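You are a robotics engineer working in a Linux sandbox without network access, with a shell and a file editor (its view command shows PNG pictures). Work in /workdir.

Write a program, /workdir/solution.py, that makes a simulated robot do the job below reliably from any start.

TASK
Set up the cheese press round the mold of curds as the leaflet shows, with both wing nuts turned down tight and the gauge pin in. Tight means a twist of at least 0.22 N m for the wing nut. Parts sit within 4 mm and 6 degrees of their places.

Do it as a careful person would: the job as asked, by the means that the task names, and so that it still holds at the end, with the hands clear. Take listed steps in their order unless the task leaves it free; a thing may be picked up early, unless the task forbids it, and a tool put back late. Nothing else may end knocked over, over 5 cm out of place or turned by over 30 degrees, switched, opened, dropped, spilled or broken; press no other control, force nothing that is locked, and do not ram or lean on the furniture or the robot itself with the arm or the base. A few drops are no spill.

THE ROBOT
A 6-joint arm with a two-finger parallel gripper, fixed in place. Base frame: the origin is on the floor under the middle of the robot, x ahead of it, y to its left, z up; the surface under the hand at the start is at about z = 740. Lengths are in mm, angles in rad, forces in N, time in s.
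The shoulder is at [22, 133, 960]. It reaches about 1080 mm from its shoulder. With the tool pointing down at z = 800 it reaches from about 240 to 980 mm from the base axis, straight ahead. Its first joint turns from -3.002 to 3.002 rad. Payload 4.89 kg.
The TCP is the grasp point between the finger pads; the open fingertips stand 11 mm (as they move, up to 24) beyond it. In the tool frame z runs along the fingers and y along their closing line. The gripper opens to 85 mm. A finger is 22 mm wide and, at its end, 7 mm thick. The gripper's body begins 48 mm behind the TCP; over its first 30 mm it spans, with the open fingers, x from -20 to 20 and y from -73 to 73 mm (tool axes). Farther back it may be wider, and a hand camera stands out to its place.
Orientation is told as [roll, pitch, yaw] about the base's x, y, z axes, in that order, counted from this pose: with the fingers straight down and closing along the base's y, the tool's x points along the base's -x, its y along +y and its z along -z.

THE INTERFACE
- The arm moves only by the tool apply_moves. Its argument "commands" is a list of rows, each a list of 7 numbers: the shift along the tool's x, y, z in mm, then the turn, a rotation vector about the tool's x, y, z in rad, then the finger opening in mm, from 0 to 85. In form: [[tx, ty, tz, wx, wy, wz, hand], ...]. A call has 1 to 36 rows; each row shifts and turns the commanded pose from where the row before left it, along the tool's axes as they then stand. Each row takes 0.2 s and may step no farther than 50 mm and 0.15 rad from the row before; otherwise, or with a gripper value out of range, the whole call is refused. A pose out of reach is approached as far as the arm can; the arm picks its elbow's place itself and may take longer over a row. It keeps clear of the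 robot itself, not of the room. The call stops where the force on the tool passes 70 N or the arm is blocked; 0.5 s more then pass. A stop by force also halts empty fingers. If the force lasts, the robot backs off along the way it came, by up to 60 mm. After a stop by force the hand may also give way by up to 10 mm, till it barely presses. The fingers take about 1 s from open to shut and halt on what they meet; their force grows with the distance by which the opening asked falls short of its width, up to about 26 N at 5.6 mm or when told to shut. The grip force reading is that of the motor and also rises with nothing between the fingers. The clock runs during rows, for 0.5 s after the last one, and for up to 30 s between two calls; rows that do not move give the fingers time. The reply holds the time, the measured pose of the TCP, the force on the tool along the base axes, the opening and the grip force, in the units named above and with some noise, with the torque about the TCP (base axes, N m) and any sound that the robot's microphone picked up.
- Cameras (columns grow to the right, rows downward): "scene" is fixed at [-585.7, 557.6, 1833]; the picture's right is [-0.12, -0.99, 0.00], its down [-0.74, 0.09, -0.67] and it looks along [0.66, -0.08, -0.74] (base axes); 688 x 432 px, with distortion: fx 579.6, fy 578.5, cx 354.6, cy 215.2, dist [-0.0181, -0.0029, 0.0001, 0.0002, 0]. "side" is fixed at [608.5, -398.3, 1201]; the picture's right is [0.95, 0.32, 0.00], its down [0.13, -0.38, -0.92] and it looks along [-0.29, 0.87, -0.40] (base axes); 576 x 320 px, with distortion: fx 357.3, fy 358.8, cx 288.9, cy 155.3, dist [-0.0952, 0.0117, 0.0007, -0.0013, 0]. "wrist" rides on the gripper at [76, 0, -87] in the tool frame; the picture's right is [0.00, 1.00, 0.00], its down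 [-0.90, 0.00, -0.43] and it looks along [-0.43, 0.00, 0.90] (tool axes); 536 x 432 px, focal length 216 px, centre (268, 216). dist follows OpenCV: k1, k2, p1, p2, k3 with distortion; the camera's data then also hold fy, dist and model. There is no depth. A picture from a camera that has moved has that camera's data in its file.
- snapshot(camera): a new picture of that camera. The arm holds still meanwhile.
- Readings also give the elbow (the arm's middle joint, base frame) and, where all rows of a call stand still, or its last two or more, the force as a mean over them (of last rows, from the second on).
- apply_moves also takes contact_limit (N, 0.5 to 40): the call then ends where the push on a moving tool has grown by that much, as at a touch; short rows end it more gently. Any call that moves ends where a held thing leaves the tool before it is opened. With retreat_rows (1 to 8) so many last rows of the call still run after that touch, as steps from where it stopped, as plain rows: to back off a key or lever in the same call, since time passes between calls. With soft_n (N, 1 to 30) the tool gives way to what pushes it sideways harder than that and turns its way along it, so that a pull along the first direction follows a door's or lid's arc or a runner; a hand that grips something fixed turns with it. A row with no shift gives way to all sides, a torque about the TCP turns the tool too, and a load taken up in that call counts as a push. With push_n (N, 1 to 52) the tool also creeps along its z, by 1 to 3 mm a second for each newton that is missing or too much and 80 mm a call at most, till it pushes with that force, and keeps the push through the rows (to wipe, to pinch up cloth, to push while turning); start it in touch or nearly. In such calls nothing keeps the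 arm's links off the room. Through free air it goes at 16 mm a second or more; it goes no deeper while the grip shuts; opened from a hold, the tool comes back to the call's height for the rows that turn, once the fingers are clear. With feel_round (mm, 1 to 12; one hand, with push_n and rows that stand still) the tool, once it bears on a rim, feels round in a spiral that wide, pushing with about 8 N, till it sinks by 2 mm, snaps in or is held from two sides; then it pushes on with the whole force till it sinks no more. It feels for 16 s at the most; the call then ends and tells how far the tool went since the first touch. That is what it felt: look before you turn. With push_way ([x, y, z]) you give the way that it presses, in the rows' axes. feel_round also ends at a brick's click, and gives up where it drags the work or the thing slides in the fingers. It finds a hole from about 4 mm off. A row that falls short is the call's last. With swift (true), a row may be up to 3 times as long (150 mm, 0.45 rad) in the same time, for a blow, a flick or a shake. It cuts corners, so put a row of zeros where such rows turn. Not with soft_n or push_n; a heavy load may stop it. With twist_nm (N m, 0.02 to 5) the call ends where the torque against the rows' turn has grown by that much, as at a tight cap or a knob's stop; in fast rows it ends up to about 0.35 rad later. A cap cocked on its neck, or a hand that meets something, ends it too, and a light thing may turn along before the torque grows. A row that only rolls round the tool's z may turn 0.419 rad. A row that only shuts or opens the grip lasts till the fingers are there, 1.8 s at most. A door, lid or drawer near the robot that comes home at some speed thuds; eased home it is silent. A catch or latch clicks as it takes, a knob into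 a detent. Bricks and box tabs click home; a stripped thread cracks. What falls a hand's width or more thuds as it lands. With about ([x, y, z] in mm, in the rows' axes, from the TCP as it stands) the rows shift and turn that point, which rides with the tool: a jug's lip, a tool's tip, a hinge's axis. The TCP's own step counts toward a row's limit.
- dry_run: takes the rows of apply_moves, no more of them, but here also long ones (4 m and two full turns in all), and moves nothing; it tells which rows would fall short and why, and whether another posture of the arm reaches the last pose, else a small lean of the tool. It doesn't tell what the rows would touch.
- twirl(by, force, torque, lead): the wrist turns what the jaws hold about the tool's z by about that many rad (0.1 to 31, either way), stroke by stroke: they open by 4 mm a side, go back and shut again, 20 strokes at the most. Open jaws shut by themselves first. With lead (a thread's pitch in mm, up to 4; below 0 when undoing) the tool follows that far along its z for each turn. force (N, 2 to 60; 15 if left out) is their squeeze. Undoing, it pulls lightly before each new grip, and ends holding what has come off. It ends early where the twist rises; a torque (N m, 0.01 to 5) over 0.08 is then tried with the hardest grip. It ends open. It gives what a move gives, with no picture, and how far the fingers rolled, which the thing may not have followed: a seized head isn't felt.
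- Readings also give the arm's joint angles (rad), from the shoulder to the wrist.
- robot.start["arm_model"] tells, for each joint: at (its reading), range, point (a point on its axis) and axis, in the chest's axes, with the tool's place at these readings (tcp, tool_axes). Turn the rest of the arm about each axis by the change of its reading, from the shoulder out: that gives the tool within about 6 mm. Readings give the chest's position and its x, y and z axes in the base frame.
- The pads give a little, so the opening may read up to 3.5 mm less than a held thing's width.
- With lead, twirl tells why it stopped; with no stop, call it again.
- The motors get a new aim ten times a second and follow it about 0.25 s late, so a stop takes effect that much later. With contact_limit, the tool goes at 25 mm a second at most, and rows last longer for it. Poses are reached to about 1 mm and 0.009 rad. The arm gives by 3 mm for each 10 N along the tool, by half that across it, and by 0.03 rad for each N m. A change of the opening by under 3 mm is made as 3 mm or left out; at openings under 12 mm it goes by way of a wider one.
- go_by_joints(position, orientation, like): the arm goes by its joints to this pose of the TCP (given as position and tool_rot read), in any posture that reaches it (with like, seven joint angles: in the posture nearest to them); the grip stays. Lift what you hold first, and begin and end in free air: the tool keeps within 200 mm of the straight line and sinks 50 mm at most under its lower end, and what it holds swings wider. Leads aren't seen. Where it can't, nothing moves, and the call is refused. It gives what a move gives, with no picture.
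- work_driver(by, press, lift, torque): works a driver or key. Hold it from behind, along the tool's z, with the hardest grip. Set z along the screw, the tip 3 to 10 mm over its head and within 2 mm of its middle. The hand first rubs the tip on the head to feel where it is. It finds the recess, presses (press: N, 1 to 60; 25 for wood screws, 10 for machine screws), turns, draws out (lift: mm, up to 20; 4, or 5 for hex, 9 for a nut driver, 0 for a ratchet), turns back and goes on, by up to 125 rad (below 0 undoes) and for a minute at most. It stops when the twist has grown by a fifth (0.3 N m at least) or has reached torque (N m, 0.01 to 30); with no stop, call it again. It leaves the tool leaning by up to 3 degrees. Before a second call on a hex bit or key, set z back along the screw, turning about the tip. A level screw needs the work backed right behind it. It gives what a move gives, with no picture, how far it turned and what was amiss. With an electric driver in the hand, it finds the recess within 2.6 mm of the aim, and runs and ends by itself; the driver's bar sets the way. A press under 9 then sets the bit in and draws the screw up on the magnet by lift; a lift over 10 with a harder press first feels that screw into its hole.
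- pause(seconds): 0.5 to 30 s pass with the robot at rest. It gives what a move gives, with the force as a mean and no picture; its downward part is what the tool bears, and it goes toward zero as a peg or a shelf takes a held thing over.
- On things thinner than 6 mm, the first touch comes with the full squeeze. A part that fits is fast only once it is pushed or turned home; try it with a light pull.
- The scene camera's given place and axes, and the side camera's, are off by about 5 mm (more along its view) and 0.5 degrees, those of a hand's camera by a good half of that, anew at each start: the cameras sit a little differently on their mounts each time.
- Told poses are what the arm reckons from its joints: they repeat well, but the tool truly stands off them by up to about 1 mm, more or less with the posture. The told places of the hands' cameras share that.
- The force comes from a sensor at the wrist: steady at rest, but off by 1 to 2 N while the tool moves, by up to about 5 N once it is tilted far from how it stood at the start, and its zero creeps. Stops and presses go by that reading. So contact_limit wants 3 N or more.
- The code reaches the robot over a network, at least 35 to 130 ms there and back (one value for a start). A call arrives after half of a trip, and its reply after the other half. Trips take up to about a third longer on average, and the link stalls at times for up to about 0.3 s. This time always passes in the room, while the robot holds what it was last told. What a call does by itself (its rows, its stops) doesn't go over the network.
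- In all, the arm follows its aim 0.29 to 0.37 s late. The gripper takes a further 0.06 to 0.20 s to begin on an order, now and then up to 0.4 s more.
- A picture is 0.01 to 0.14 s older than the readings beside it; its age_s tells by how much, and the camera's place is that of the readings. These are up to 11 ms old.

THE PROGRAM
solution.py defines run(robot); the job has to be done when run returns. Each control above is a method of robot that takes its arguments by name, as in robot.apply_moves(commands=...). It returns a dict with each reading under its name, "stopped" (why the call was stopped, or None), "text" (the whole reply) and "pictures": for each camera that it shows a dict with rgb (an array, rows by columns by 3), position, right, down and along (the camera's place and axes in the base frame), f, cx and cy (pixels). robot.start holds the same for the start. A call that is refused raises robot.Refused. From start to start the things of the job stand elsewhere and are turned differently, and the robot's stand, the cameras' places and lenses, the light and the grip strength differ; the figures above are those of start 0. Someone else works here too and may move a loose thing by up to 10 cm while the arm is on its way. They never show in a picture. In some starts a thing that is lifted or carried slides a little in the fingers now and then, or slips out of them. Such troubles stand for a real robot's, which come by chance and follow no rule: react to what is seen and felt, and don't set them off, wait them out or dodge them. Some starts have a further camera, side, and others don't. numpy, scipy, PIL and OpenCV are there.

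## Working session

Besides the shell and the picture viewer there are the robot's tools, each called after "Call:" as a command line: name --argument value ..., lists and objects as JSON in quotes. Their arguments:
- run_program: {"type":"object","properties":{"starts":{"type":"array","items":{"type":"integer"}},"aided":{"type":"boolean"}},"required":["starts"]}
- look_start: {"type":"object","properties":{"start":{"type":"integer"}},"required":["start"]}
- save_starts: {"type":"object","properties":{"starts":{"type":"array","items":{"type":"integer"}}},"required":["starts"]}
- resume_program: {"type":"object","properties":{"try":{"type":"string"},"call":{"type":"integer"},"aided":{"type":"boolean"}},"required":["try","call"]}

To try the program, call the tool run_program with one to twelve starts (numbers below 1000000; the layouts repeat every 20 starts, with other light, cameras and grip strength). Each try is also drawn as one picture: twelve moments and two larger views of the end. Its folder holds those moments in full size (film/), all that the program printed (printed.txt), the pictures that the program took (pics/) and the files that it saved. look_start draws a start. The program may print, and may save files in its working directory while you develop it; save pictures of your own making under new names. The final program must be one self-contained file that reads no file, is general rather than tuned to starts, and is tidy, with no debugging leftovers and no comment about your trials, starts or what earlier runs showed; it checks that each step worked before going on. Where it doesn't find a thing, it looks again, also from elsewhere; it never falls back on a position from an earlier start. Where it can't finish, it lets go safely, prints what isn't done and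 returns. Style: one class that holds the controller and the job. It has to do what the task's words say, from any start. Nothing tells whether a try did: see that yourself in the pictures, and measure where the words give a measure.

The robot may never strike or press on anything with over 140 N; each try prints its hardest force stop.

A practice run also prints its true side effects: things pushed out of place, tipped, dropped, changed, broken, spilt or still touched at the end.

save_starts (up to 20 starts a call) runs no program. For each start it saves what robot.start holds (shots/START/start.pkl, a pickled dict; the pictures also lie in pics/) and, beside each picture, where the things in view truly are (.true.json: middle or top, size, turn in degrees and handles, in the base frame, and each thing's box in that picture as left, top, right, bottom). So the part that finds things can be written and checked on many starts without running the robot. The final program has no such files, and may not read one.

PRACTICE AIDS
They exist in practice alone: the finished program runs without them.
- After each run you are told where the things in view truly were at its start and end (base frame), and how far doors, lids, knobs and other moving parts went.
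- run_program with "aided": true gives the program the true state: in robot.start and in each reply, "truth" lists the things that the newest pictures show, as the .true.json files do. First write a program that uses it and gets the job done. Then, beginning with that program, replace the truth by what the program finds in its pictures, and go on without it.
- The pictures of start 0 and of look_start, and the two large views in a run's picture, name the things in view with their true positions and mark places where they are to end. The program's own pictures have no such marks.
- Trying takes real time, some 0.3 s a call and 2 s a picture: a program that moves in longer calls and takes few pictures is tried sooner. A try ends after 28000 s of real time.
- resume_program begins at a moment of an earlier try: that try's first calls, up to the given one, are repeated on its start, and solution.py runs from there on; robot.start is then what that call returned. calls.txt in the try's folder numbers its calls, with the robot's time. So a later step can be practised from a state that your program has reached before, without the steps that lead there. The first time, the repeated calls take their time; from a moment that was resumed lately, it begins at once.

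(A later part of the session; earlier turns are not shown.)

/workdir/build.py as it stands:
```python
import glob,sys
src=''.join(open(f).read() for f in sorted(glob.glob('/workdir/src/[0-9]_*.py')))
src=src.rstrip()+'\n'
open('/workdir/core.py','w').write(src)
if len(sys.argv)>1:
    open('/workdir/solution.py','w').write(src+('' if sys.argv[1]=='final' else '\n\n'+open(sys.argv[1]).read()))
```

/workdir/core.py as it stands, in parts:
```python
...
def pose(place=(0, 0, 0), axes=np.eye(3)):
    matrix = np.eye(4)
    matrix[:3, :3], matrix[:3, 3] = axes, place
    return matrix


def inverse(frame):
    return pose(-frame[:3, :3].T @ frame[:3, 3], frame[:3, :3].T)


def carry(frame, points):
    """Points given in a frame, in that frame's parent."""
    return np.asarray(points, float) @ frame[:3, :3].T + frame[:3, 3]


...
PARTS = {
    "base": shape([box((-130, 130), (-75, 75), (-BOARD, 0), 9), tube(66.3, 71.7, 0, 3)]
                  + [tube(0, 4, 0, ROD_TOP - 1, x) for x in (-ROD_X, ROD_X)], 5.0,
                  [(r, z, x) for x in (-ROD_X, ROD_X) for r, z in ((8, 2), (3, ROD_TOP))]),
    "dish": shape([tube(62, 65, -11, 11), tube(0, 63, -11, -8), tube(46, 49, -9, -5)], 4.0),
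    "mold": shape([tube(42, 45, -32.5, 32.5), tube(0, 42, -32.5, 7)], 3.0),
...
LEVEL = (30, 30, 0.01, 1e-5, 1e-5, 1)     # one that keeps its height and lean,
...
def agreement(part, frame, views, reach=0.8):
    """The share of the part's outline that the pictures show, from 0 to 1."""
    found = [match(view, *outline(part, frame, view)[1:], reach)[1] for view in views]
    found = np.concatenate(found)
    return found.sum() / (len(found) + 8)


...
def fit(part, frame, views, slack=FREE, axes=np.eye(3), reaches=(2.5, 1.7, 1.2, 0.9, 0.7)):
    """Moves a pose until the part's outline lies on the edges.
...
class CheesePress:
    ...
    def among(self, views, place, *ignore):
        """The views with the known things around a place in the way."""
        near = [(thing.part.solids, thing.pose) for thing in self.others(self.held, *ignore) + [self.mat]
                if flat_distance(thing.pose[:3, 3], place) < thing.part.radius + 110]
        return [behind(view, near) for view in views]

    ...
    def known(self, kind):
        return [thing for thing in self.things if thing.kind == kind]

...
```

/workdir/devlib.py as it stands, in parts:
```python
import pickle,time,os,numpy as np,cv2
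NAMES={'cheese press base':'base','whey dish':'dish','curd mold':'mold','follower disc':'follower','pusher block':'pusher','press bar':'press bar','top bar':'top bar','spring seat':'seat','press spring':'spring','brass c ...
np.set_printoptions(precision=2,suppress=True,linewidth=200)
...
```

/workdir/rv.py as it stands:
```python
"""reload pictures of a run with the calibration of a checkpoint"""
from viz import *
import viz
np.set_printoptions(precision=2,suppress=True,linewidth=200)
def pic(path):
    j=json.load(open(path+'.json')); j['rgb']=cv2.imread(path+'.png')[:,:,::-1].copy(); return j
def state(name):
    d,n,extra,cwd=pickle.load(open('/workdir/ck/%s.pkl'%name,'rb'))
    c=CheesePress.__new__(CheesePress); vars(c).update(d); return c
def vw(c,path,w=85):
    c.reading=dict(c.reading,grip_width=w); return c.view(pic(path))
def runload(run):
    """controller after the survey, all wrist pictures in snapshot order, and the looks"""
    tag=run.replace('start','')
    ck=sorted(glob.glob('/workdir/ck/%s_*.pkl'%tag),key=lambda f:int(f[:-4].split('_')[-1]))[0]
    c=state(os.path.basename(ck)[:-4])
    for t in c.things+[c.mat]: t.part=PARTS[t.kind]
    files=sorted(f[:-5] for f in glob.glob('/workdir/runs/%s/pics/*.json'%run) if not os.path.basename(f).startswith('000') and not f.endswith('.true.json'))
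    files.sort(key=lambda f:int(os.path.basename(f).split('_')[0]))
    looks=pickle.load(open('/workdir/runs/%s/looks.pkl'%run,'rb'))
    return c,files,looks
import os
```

View /workdir/runs/041_start806/film.png

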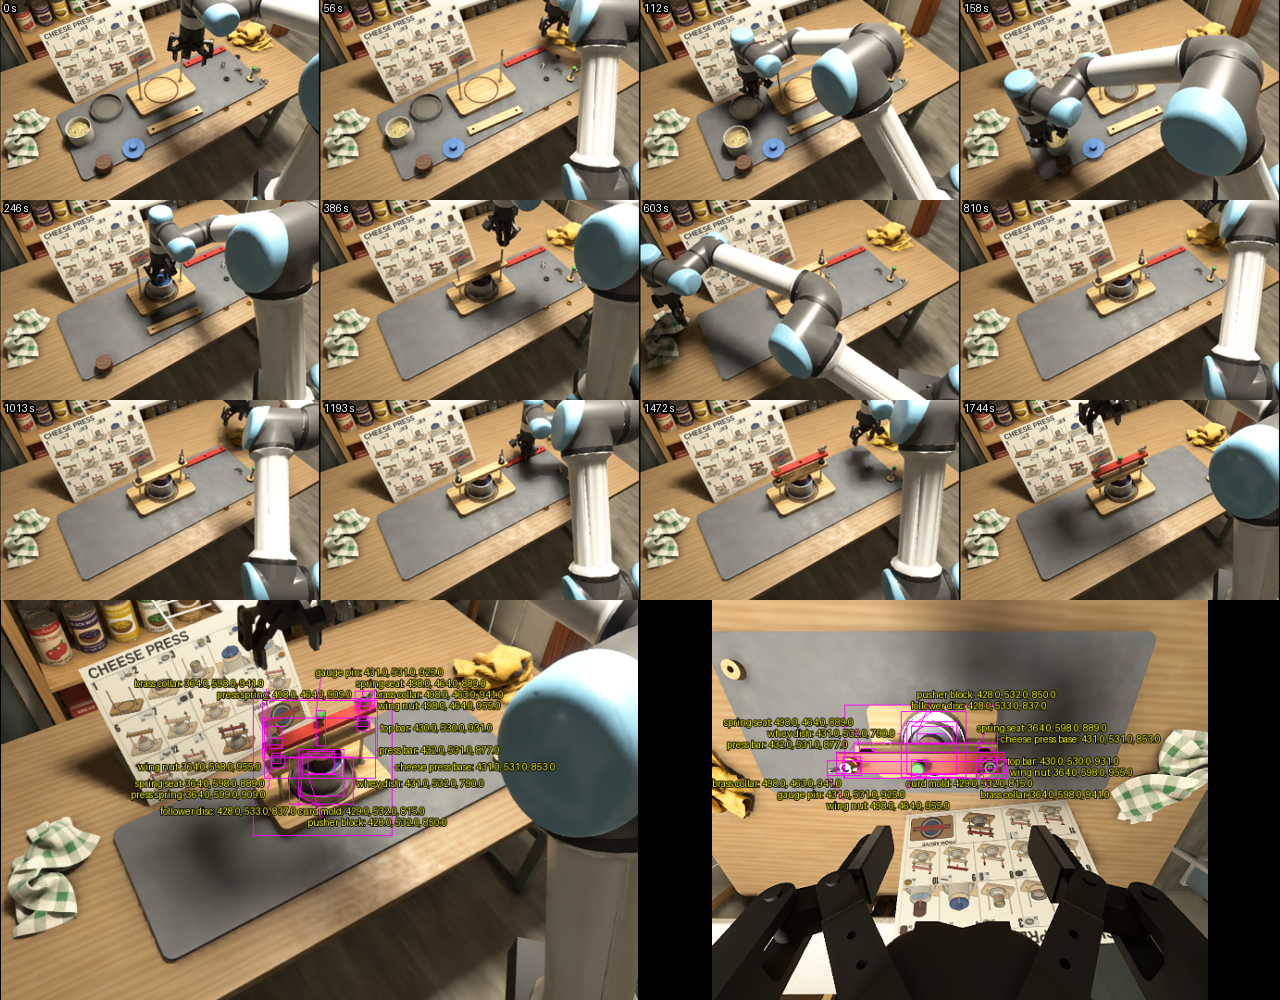

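```bash
cd /workdir && sed -n '/^def record/,$p' devlib.py; cat > o44.py <<'EOF'
from rv import *
import sys
for run in sys.argv[1:]:
    c,files,looks=runload(run); tag=run.replace('start','')
    cks=sorted(glob.glob('/workdir/ck/%s_*.pkl'%tag),key=lambda f:int(f[:-4].split('_')[-1]))
    ns=[int(f[:-4].split('_')[-1]) for f in cks]
    print(run)
    for l in looks:
        if l['by']!='check': continue
        k=[i for i,n in enumerate(ns) if n>=l['n']][0]
        c=state(os.path.basename(cks[k])[:-4])
        for t in c.things+[c.mat]: t.part=PARTS[t.kind]
        views=[vw(c,files[i]) for i in l['shots']]
        vb=c.among(views,c.base.pose[:3,3],c.base)
        base=fit(c.base.part,c.base.pose,vb,LEVEL)
        out='  #%4d z%3.0f base%s %.2f'%(l['n'],l['place'][2]-c.base.pose[2,3],carry(inverse(c.base.pose),base[:3,3])[:2].round(1),agreement(c.base.part,base,vb))
        for kind in ('dish','mold','follower','pusher'):
            t=c.known(kind)[0]
            if not t.step: continue
            vs=c.among(views,t.pose[:3,3],t); f=fit(t.part,t.pose,vs,(3,3,0.05,1e-3,1e-3,1e-3))
            out+=' | %s %s %.2f'%(kind[:4],carry(inverse(c.base.pose),f[:3,3])[:2].round(1),agreement(t.part,f,vs))
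        print(out)
EOF
python3 o44.py 041_start806 041_start614 041_start703 039_start111 2>&1 | cut -c1-190
```

```text
def record(cls):
    """note which snapshots each look took, for analysis offline"""
    look=cls.look_at; looks=[]
    def noted(c,place,*a,**k):
        first=len(c.robot.shots); views=look(c,place,*a,**k)
        looks.append(dict(by=sys._getframe(1).f_code.co_name,place=np.array(place),shots=list(range(first,len(c.robot.shots))),n=c.robot.n,truth=c.robot.truth,
                          things=[(t.kind,t.pose.copy()) for t in c.things]))
        pickle.dump(looks,open('looks.pkl','wb')); return views
    cls.look_at=noted
041_start806
  #  69 z 12 base[0.3 0.3] 0.71 | dish [ 1.  -0.1] 0.57
  # 103 z 37 base[0.1 0. ] 0.75 | dish [ 1.5 -0.5] 0.58 | mold [-0.  -0.5] 0.71
  # 149 z 59 base[-0.   0.1] 0.76 | dish [ 1.1 -0.6] 0.57 | mold [-0.2 -0.5] 0.77 | foll [-0.7 -1.1] 0.64
  # 179 z 73 base[0.1 0.1] 0.76 | dish [ 0.7 -1.1] 0.55 | mold [-0.  -0.4] 0.76 | foll [-1.6 -1. ] 0.62 | push [-0.6 -0.4] 0.73
  # 210 z100 base[0.1 0.3] 0.71 | dish [ 0.7 -1.1] 0.54 | mold [-0.3 -0.4] 0.73 | foll [-2.1 -0.2] 0.62 | push [-0.8 -0.5] 0.72
  # 239 z112 base[0.2 0.1] 0.72 | dish [ 0.5 -0.6] 0.56 | mold [ 0.1 -0.6] 0.76 | foll [-0.7 -1.4] 0.50 | push [-0.3 -0.7] 0.73
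  # 272 z112 base[0.3 0.3] 0.71 | dish [-0.6  1.4] 0.56 | mold [-0.2 -0.3] 0.80 | foll [-1.5 -0.1] 0.66 | push [-0.8 -0.2] 0.71
  # 306 z132 base[-0.1  0. ] 0.71 | dish [ 0.2 -0.8] 0.55 | mold [-0.2 -0.6] 0.78 | foll [-0.8 -1.1] 0.58 | push [-0.3 -0.6] 0.65
  # 537 z132 base[0.1 0.5] 0.72 | dish [-0.7  1.2] 0.54 | mold [-0.4 -0.3] 0.78 | foll [-1.1  0.5] 0.69 | push [-0.9 -0.1] 0.71
  # 565 z154 base[-0.   0.3] 0.71 | dish [-0.7  1. ] 0.54 | mold [-0.3 -0.6] 0.75 | foll [-1.7  0. ] 0.69 | push [-0.5 -0.4] 0.75
  # 592 z164 base[-0.6  0.4] 0.75 | dish [-0.5  0.7] 0.56 | mold [-0.4 -0.5] 0.78 | foll [-1.4 -1.2] 0.52 | push [-0.8 -0.4] 0.80
  # 627 z164 base[0.  0.5] 0.73 | dish [-0.8  1.2] 0.53 | mold [-0.5 -0.3] 0.73 | foll [-1.5  0.3] 0.70 | push [-0.9 -0.2] 0.79
  # 666 z183 base[-0.2  0.2] 0.74 | dish [-0.3  0.2] 0.54 | mold [-0.2 -0.6] 0.76 | foll [-0.3 -1. ] 0.45 | push [-0.8 -0.6] 0.79
  # 748 z182 base[-0.   1.1] 0.77 | dish [-1.7  1.4] 0.57 | mold [-2.9  0.5] 0.73 | foll [0.1 0.1] 0.50 | push [-3.2  0.4] 0.81
  # 849 z180 base[-0.2  0.7] 0.75 | dish [-1.6  1. ] 0.54 | mold [-2.8 -0.2] 0.77 | foll [-0.8 -1.4] 0.45 | push [-2.6 -0.1] 0.78
041_start614
  # 116 z 12 base[0.3 0.2] 0.71 | dish [ 1.  -0.8] 0.52
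  # 143 z 37 base[0.3 0.3] 0.73 | dish [ 1.5 -0.5] 0.49 | mold [ 0.1 -0.1] 0.68
  # 172 z 59 base[0.3 0.3] 0.75 | dish [ 1.2 -0.6] 0.51 | mold [ 0.  -0.1] 0.72 | foll [-0.5 -1.1] 0.62
  # 201 z 73 base[0.1 0.1] 0.74 | dish [ 1.  -0.8] 0.47 | mold [-0.2 -0.3] 0.73 | foll [-1.7 -0.8] 0.60 | push [-2.1 -1. ] 0.74
  # 245 z100 base[0.2 0.3] 0.67 | dish [-1.2  0.6] 0.46 | mold [-0.4 -0.3] 0.69 | foll [-2.  0.] 0.60 | push [-2.4 -1.2] 0.70
  # 274 z112 base[-0.1 -0.1] 0.65 | dish [-0.9  0. ] 0.51 | mold [-0.4 -0.7] 0.74 | foll [-1.1 -1.4] 0.29 | push [-1.7 -1.3] 0.70
  # 303 z112 base[0.4 0.2] 0.65 | dish [-1.1  0.6] 0.48 | mold [-0.5 -0.4] 0.73 | foll [-0.7  0.7] 0.62 | push [-2.4 -1.1] 0.71
  # 329 z132 base[0.  0.1] 0.69 | dish [-0.4 -0.1] 0.50 | mold [-0.3 -0.5] 0.71 | foll [-1.2 -0.7] 0.35 | push [-1.8 -1.2] 0.68
  # 355 z132 base[0.3 0.5] 0.69 | dish [-1.2  0.7] 0.49 | mold [-0.3 -0.1] 0.71 | foll [-1.3  0.1] 0.67 | push [-2.3 -0.9] 0.70
  # 383 z154 base[0.2 0.3] 0.68 | dish [-1.1  0.7] 0.49 | mold [-0.4 -0.3] 0.71 | foll [-2.1 -0. ] 0.63 | push [-1.7 -1. ] 0.72
  # 415 z164 base[-0.1  0.1] 0.69 | dish [-0.6  0.1] 0.51 | mold [-0.4 -0.6] 0.66 | foll [-0.9 -2. ] 0.34 | push [-2.  -1.3] 0.77
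  # 445 z164 base[0.5 0.5] 0.73 | dish [-1.   0.4] 0.44 | mold [-0.4  0.1] 0.60 | foll [-1.   0.3] 0.60 | push [-2. -1.] 0.74
  # 481 z183 base[-0.3  0.2] 0.70 | dish [-0.8  0.1] 0.49 | mold [-0.4 -0.4] 0.72 | foll [-0.9 -1.4] 0.28 | push [-2.  -1.3] 0.78
  # 562 z182 base[-0.1  0.5] 0.74 | dish [-1.6  0.7] 0.49 | mold [-0.7  0. ] 0.67 | foll [-1.5  0.6] 0.60 | push [-2.4 -1. ] 0.79
  # 676 z180 base[-0.3  0.1] 0.70 | dish [-1.4  0.5] 0.49 | mold [-0.7 -0.4] 0.68 | foll [-2.6 -0.3] 0.65 | push [-2.  -1.1] 0.76
041_start703
  #  74 z 12 base[-0.   0.2] 0.73 | dish [-0.5  0.8] 0.62
  # 102 z 37 base[-0.4  0.1] 0.75 | dish [-1.   0.7] 0.60 | mold [-1.7 -0.2] 0.71
  # 130 z 59 base[-0.3 -0. ] 0.76 | dish [-0.9  0.7] 0.58 | mold [-1.8 -0.4] 0.75 | foll [-1.1 -1.2] 0.64
  # 159 z 73 base[-0.2 -0. ] 0.75 | dish [-1.   0.7] 0.55 | mold [-1.7 -0.5] 0.76 | foll [-1.5 -0.9] 0.55 | push [-1.5 -0. ] 0.71
  # 187 z100 base[0.  0.1] 0.69 | dish [-0.9  0.6] 0.50 | mold [-1.5 -0.4] 0.73 | foll [-1.7 -0.7] 0.46 | push [-1.4 -0.1] 0.65
  # 216 z112 base[-0.1  0.2] 0.71 | dish [-0.2  0.2] 0.51 | mold [-1.5 -0.5] 0.78 | foll [-1.2 -1. ] 0.50 | push [-1.4 -0.1] 0.67
  # 244 z112 base[-0.1  0.2] 0.68 | dish [-1.1  0.7] 0.53 | mold [-1.7 -0.4] 0.80 | foll [-1.4  0.1] 0.56 | push [-1.6  0.1] 0.70
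  # 271 z132 base[-0.2  0.3] 0.70 | dish [-0.5  0.6] 0.51 | mold [-1.5 -0.3] 0.77 | foll [-1.2 -0.7] 0.55 | push [-1.   0.2] 0.70
  # 304 z132 base[0.1 0.3] 0.69 | dish [-0.7  1. ] 0.56 | mold [-1.5 -0.4] 0.81 | foll [-1.1 -0.3] 0.57 | push [-1.5  0.1] 0.70
  # 332 z154 base[-0.1  0.4] 0.70 | dish [-0.8  0.9] 0.52 | mold [-1.7 -0.4] 0.71 | foll [-2.6 -0.7] 0.55 | push [-1.2  0.2] 0.73
  # 360 z164 base[-0.3  0.2] 0.72 | dish [-0.4  0.5] 0.51 | mold [-1.6 -0.5] 0.76 | foll [-1.6 -1.3] 0.44 | push [-0.9 -0.1] 0.74
  # 432 z164 base[-0.1  0.4] 0.72 | dish [-0.8  0.7] 0.52 | mold [-1.6 -0.6] 0.73 | foll [-1.5 -0.5] 0.61 | push [-1.4 -0.1] 0.75
  # 470 z182 base[-0.3  0.3] 0.70 | dish [-0.8  1.1] 0.51 | mold [-1.8 -0.6] 0.74 | foll [-1.1 -2.5] 0.42 | push [-1.3 -0.2] 0.79
  # 525 z183 base[-0.1  0.5] 0.75 | dish [-0.9  0.9] 0.51 | mold [-1.9 -0.4] 0.69 | foll [-2.  -0.7] 0.57 | push [-1.5 -0.1] 0.78
  # 630 z180 base[-0.6  0.1] 0.73 | dish [-1.4  0.7] 0.51 | mold [-2.2 -0.9] 0.75 | foll [-2.8 -0.5] 0.55 | push [-1.4 -0.1] 0.72
039_start111
  #  88 z 12 base[0.2 0.1] 0.68 | dish [0.  0.7] 0.60
  # 116 z 37 base[0.2 0.2] 0.73 | dish [-0.3  1. ] 0.59 | mold [-0.6  1.5] 0.68
  # 159 z 59 base[0.1 0.1] 0.74 | dish [-0.4  0.9] 0.54 | mold [-0.5  1.3] 0.73 | foll [0.4 0.1] 0.67
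  # 187 z 73 base[0.2 0. ] 0.74 | dish [-0.3  0.9] 0.51 | mold [-0.5  1.2] 0.71 | foll [-1.2 -0.3] 0.56 | push [-1.6 -0.3] 0.71
  # 215 z100 base[0.2 0.1] 0.68 | dish [-0.2  0.8] 0.48 | mold [-0.6  1.1] 0.70 | foll [-1.2  0.5] 0.53 | push [-1.8 -0.6] 0.69
  # 245 z112 base[0.  0.3] 0.70 | dish [-0.2  0.8] 0.49 | mold [-0.5  1.2] 0.73 | foll [-1.2  0.6] 0.44 | push [-1.2 -0.2] 0.67
  # 275 z112 base[0.2 0.2] 0.67 | dish [-0.4  1.3] 0.48 | mold [-0.8  1.2] 0.74 | foll [-0.8  1.5] 0.53 | push [-2.  -0.2] 0.70
  # 303 z132 base[0.  0.1] 0.71 | dish [0.1 0.8] 0.48 | mold [-0.5  1.1] 0.76 | foll [-1.  -0.1] 0.45 | push [-1.3 -0.4] 0.70
  # 331 z132 base[0.2 0.1] 0.70 | dish [-0.3  1.1] 0.50 | mold [-0.7  1.1] 0.78 | foll [-1.5  0.4] 0.58 | push [-2.  -0.3] 0.69
  # 358 z154 base[0.2 0.2] 0.71 | dish [-0.3  1.1] 0.49 | mold [-0.7  1.3] 0.73 | foll [-2.   0.7] 0.58 | push [-1.5 -0.3] 0.79
  # 385 z164 base[-0.1  0.1] 0.72 | dish [-0.3  0.7] 0.51 | mold [-0.6  1.1] 0.75 | foll [-0.9 -1. ] 0.25 | push [-1.5 -0.4] 0.81
  # 413 z164 base[0.1 0.6] 0.71 | dish [-0.4  0.9] 0.46 | mold [-0.8  1.4] 0.64 | foll [-1.   1.5] 0.56 | push [-2. -0.] 0.79
  # 449 z182 base[-0.1  0.2] 0.71 | dish [0.2 0.2] 0.46 | mold [-0.7  1.2] 0.73 | foll [-1.1  0.2] 0.42 | push [-1.6 -0.3] 0.79
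  # 496 z183 base[-0.   0.5] 0.71 | dish [-0.5  0.7] 0.47 | mold [-0.6  1.5] 0.64 | foll [ 0.5 -0.1] 0.39 | push [-1.7 -0.1] 0.77
  # 600 z180 base[-0.   0.5] 0.72 | dish [-0.5  1.4] 0.52 | mold [-0.8  1.3] 0.71 | foll [-1.9  1.4] 0.59 | push [-1.4 -0. ] 0.75
```

```bash
cd /workdir; ls; python3 build.py final; cmp solution.py final_v1.py && echo same; wc solution.py; ls runs | tail -20
```

```text
__pycache__
build.py
cal.py
chk.sh
ck
collect.py
core.py
dev.py
devlib.py
final_v1.py
geo.py
mock.py
mont.py
o1.py
o10.py
o11.py
o12.py
o13.py
o14.py
o15.py
o16.py
o17.py
o18.py
o19.py
o2.py
o20.py
o21.py
o22.py
o23.py
o24.py
o25.py
o26.py
o27.py
o28.py
o29.py
o3.py
o30.py
o31.py
o32.py
o33.py
o34.py
o35.py
o36.py
o37.py
o38.py
o39.py
o4.py
o40.py
o41.py
o42.py
o43.py
o44.py
o5.py
o6.py
o7.py
o8.py
o9.py
off.py
ortho.py
p1.py
p2.py
pics
runs
rv.py
shots
show.sh
solution.py
src
start0
sub.py
sv.sh
t1.py
t10.py
t11.py
t2.py
t3.py
t4.py
t5.py
t6.py
t7.py
t8.py
t9.py
tdev.py
tool_list.py
tq.py
viz.py
same
 1709 11109 88387 solution.py
034_start45
034_start50
034_start64
034_start69
035_start45
036_start45
037_start45
038_start45
039_start105
039_start111
039_start115
039_start116
040_start207
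040_start218
040_start301
040_start419
041_start508
041_start614
041_start703
041_start806
```

```bash
cd /workdir; cat src/8_job.py
```

```text
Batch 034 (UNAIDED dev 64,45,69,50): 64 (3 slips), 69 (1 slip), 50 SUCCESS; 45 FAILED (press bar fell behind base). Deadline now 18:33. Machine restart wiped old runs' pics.
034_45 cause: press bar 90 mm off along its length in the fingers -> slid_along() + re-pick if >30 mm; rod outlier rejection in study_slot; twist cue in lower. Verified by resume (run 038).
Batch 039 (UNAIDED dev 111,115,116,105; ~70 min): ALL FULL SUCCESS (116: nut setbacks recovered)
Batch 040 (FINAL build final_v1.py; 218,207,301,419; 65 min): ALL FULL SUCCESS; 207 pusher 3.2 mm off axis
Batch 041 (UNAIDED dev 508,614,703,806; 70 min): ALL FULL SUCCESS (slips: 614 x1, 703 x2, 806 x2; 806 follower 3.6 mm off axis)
    # ------------------------------------------------------------------------ tightening

    def stroke(self, nut):
        """Pinches a nut's hub and turns it by half a turn, or till it is tight.

        The pads slip on the hub before they drive the wings, which gives warning of the seat.
        From there it goes in steps so small that the twist can't pass its peak.
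        """
        zero, first = self.reading["torque"][2], self.joints()[5]
        last, started = min(first + np.pi, self.arm.limits[5, 1] - 0.15), nut.turned > RUN / 2
        self.opening, twist, enough = HUB - 8, 0.0, TIGHT if started else 0.3
        if nut.turned + last - first < RUN + 0.2:
            self.roll(last - first, PITCH, twist_nm=0.4 if started else 0.15)
        elif nut.stiff:
            self.set_fingers(HUB - 8)
        else:
            self.roll(last - first, PITCH, 0.1, twist_nm=0.12)
        while self.holding():
            twist = self.reading["torque"][2] - zero
            if twist >= enough or self.joints()[5] > last - 0.05:
                break
            self.glide(self.tool() @ pose(axes=turn(min(0.12, (PEAK - twist) / STIFFNESS) * Z)))
        cocked = twist >= enough and not started
        if cocked:
            self.roll(max(-1.5, -2.9 - self.joints()[5]))
        angle = self.joints()[5] - first
        nut.turned, nut.stiff, nut.tight = nut.turned + angle, twist > 0.1, started and twist >= TIGHT
        nut.pose = nudged(nut.pose, np.r_[0, 0, -PITCH * angle / (2 * np.pi), 0, 0, -angle])
        nut.pose[2, 3] = max(nut.pose[2, 3], self.base.pose[2, 3] + ROD_TOP)
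        if cocked:
            raise Setback("the nut jams on its thread")

    def turn_down(self, nut):
        """Turns a nut a few times to start it, and later by a single turn, so that the other one keeps up."""
        place = nut.pose[:3, 3] + (fingertip(HUB) + 13) * Z
        tools = [pose(place, tool_axes(heading(side * nut.pose[:3, 0]))) for side in (1, -1)]
        tool = min(tools, key=lambda tool: np.inf if self.posture(tool) is None else self.posture(tool)[5])
        self.opening = 48.0
        self.travel(tool)
        self.align(tool)
        if self.feel(-18 * Z, 3.0, 5.0):
            raise Setback("something is in the way of the fingers")
        for left in reversed(range(2 if nut.turned > RUN / 2 else 6)):
            self.stroke(nut)
            there, self.opening = self.holding(), 48.0
            if nut.tight or not there or not left or self.joints()[5] < 0.15:
                break
            self.roll(-np.pi)
        self.set_fingers(48)
        self.shift(30 * Z)
        if not there and not self.follow_base() or nut.turned > 1.8 * RUN and not nut.tight:
            nut.step = None
            raise Setback("the nut hasn't taken hold on its rod")

    # ------------------------------------------------------------------------ the job

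    def recover(self):
        """Frees the hand after a setback."""
        tool = self.tool()
        if self.held and self.holding():
            self.shift(10 * Z, 5.0)
            return self.lay_aside()
        if self.held:
            place = carry(tool, self.grip[:3, 3])
            place[2] = self.floor(place[None])[0]
            self.held.pose = pose(place) @ RESTING[self.held.kind][0]
            self.held = self.grip = None
        self.set_fingers(max(self.opening, self.reading["grip_width"] + 6))
        self.feel(-30 * tool[:3, 2], 5.0, 10.0)

    def steps_left(self):
        done = [thing.step for thing in self.things]
        return [step for step in STEPS if step not in done]

    def advance(self):
        """Does the next thing that is due."""
        step, loose = self.steps_left()[0], [nut for nut in self.known("nut") if not nut.tight]
        if self.mat is None:
            self.find_base()
            self.survey(self.calibrate_camera())
        elif step.kind == "pin" and loose:
            self.turn_down(min(loose, key=lambda nut: nut.turned))
        else:
            self.install(step)

    def give_up(self, reason):
        """Lets go safely and tells what isn't done."""
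        with suppress(Setback, ValueError, self.robot.Refused):
            self.recover()
        if self.held:
            self.feel(-400 * Z, 3.0, 5.0)
            self.let_go()
        print(f"Not finished, as {reason}. Not in place: {', '.join(step.kind for step in self.steps_left())}.")
        if sum(nut.tight for nut in self.known("nut")) < 2:
            print("The wing nuts are not both tight.")

    def work(self):
        """Goes through the leaflet; after a setback the step is tried anew."""
        setbacks, troubled = Counter(), False
        while self.steps_left():
            stage = len(self.steps_left())
            try:
                if troubled:
                    self.recover()
                self.advance()
                troubled = False
            except (Setback, ValueError, self.robot.Refused) as setback:
                setbacks[stage] += 2 if "nowhere" in str(setback) else 1        # a vain search counts double
                troubled = True
                if setbacks[stage] > 7:
                    self.give_up(setback)
                    break
        self.shift(max(0, self.table + 380 - self.tool()[2, 3]) * Z)


def run(robot):
    CheesePress(robot).work()
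```

```bash
cd /workdir; cat o44.py; grep -n "^#6[6-9][0-9]\|^#7[0-4][0-9]" runs/041_start806/log.txt | cut -c1-220 | head -120
```

```text
from rv import *
import sys
for run in sys.argv[1:]:
    c,files,looks=runload(run); tag=run.replace('start','')
    cks=sorted(glob.glob('/workdir/ck/%s_*.pkl'%tag),key=lambda f:int(f[:-4].split('_')[-1]))
    ns=[int(f[:-4].split('_')[-1]) for f in cks]
    print(run)
    for l in looks:
        if l['by']!='check': continue
        k=[i for i,n in enumerate(ns) if n>=l['n']][0]
        c=state(os.path.basename(cks[k])[:-4])
        for t in c.things+[c.mat]: t.part=PARTS[t.kind]
        views=[vw(c,files[i]) for i in l['shots']]
        vb=c.among(views,c.base.pose[:3,3],c.base)
        base=fit(c.base.part,c.base.pose,vb,LEVEL)
        out='  #%4d z%3.0f base%s %.2f'%(l['n'],l['place'][2]-c.base.pose[2,3],carry(inverse(c.base.pose),base[:3,3])[:2].round(1),agreement(c.base.part,base,vb))
        for kind in ('dish','mold','follower','pusher'):
            t=c.known(kind)[0]
            if not t.step: continue
            vs=c.among(views,t.pose[:3,3],t); f=fit(t.part,t.pose,vs,(3,3,0.05,1e-3,1e-3,1e-3))
            out+=' | %s %s %.2f'%(kind[:4],carry(inverse(c.base.pose),f[:3,3])[:2].round(1),agreement(t.part,f,vs))
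        print(out)
888:#660 tap [486. 455.] 8.02 -0.98 (1.24 [ 0.81 -0.35])
889:#660 lower nut 0 1.24 [-0.25 -0.27  0.  ]
896:#666 check nut 0.60 0.49 [-0.06 -0.34  0.04] [ 95.2   -0.28 182.5 ] -
901:#670 stroke -1.83 3.15 0.03 3.15 False
904:#672 stroke -1.83 3.15 0.02 6.29 False
907:#674 stroke -1.83 3.15 0.04 9.44 False
910:#676 stroke -1.83 3.15 0.04 12.59 False
913:#678 stroke -1.83 3.15 0.04 15.73 False
916:#680 stroke -1.83 3.15 0.03 18.88 False
919:#682 turn_down True False -
920:#682 advance nut 1422.70 2988.18 293.36
927:#688 find nut 0.59 69.32 [641.18 224.22 760.32] axis -0.00 - True
934:#694 reach 2.30 1.72 False [-0.34  0.02 -0.26]
937:#696 pick nut z [-0.03 -0.04 -1.  ] seen 0.58 w 15 16.80 grip [-0.12  2.5  18.67]
943:#701 lay_aside nut [654.7  267.38 752.01] False
950:#707 scan [ 416. -176.] ()
957:#713 find nut 0.63 81.41 [654.   268.63 760.41] axis 0.00 - True
966:#721 reach 3.11 0.99 True [ 0.99 -0.21 -1.64]
969:#723 pick nut z [-0. -0. -1.] seen 0.53 w 42 42.00 grip [ 4.38  0.   13.83]
970:#723 take nut 0 1.10
973:#725 study_grip nut False False 0.44 0.54 [-0.48 -0.24  0.01] [-2.85 -0.34  3.28] [ 0.01 -5.18 -0.27]
974:#725 shows_press True 2.50
975:#725 study_slot 0.20 [[ 0. -0. -0.]] 0.00
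976:#725 aim nut 0 [ 0.75  0.66 -0.01]
982:#730 tap [349.37 592.81] 10 -3 (3.66 [ 0.15 -0.06])
987:#734 tap [352. 589.] 7.66 -1.34 (2.89 [-0.06 -0.04])
992:#738 tap [353. 590.] 6.89 -1.34 (4.39 [-0.27  0.09])
997:#742 tap [351. 590.] 7.66 -1.34 (2.09 [-1.1  -0.39])
998:#742 lower nut 2 2.09 [-1.33  0.58  0.  ]
1005:#748 check nut 0.61 0.29 [0.23 0.16 0.  ] [-94.95   0.28 182.5 ] -
```

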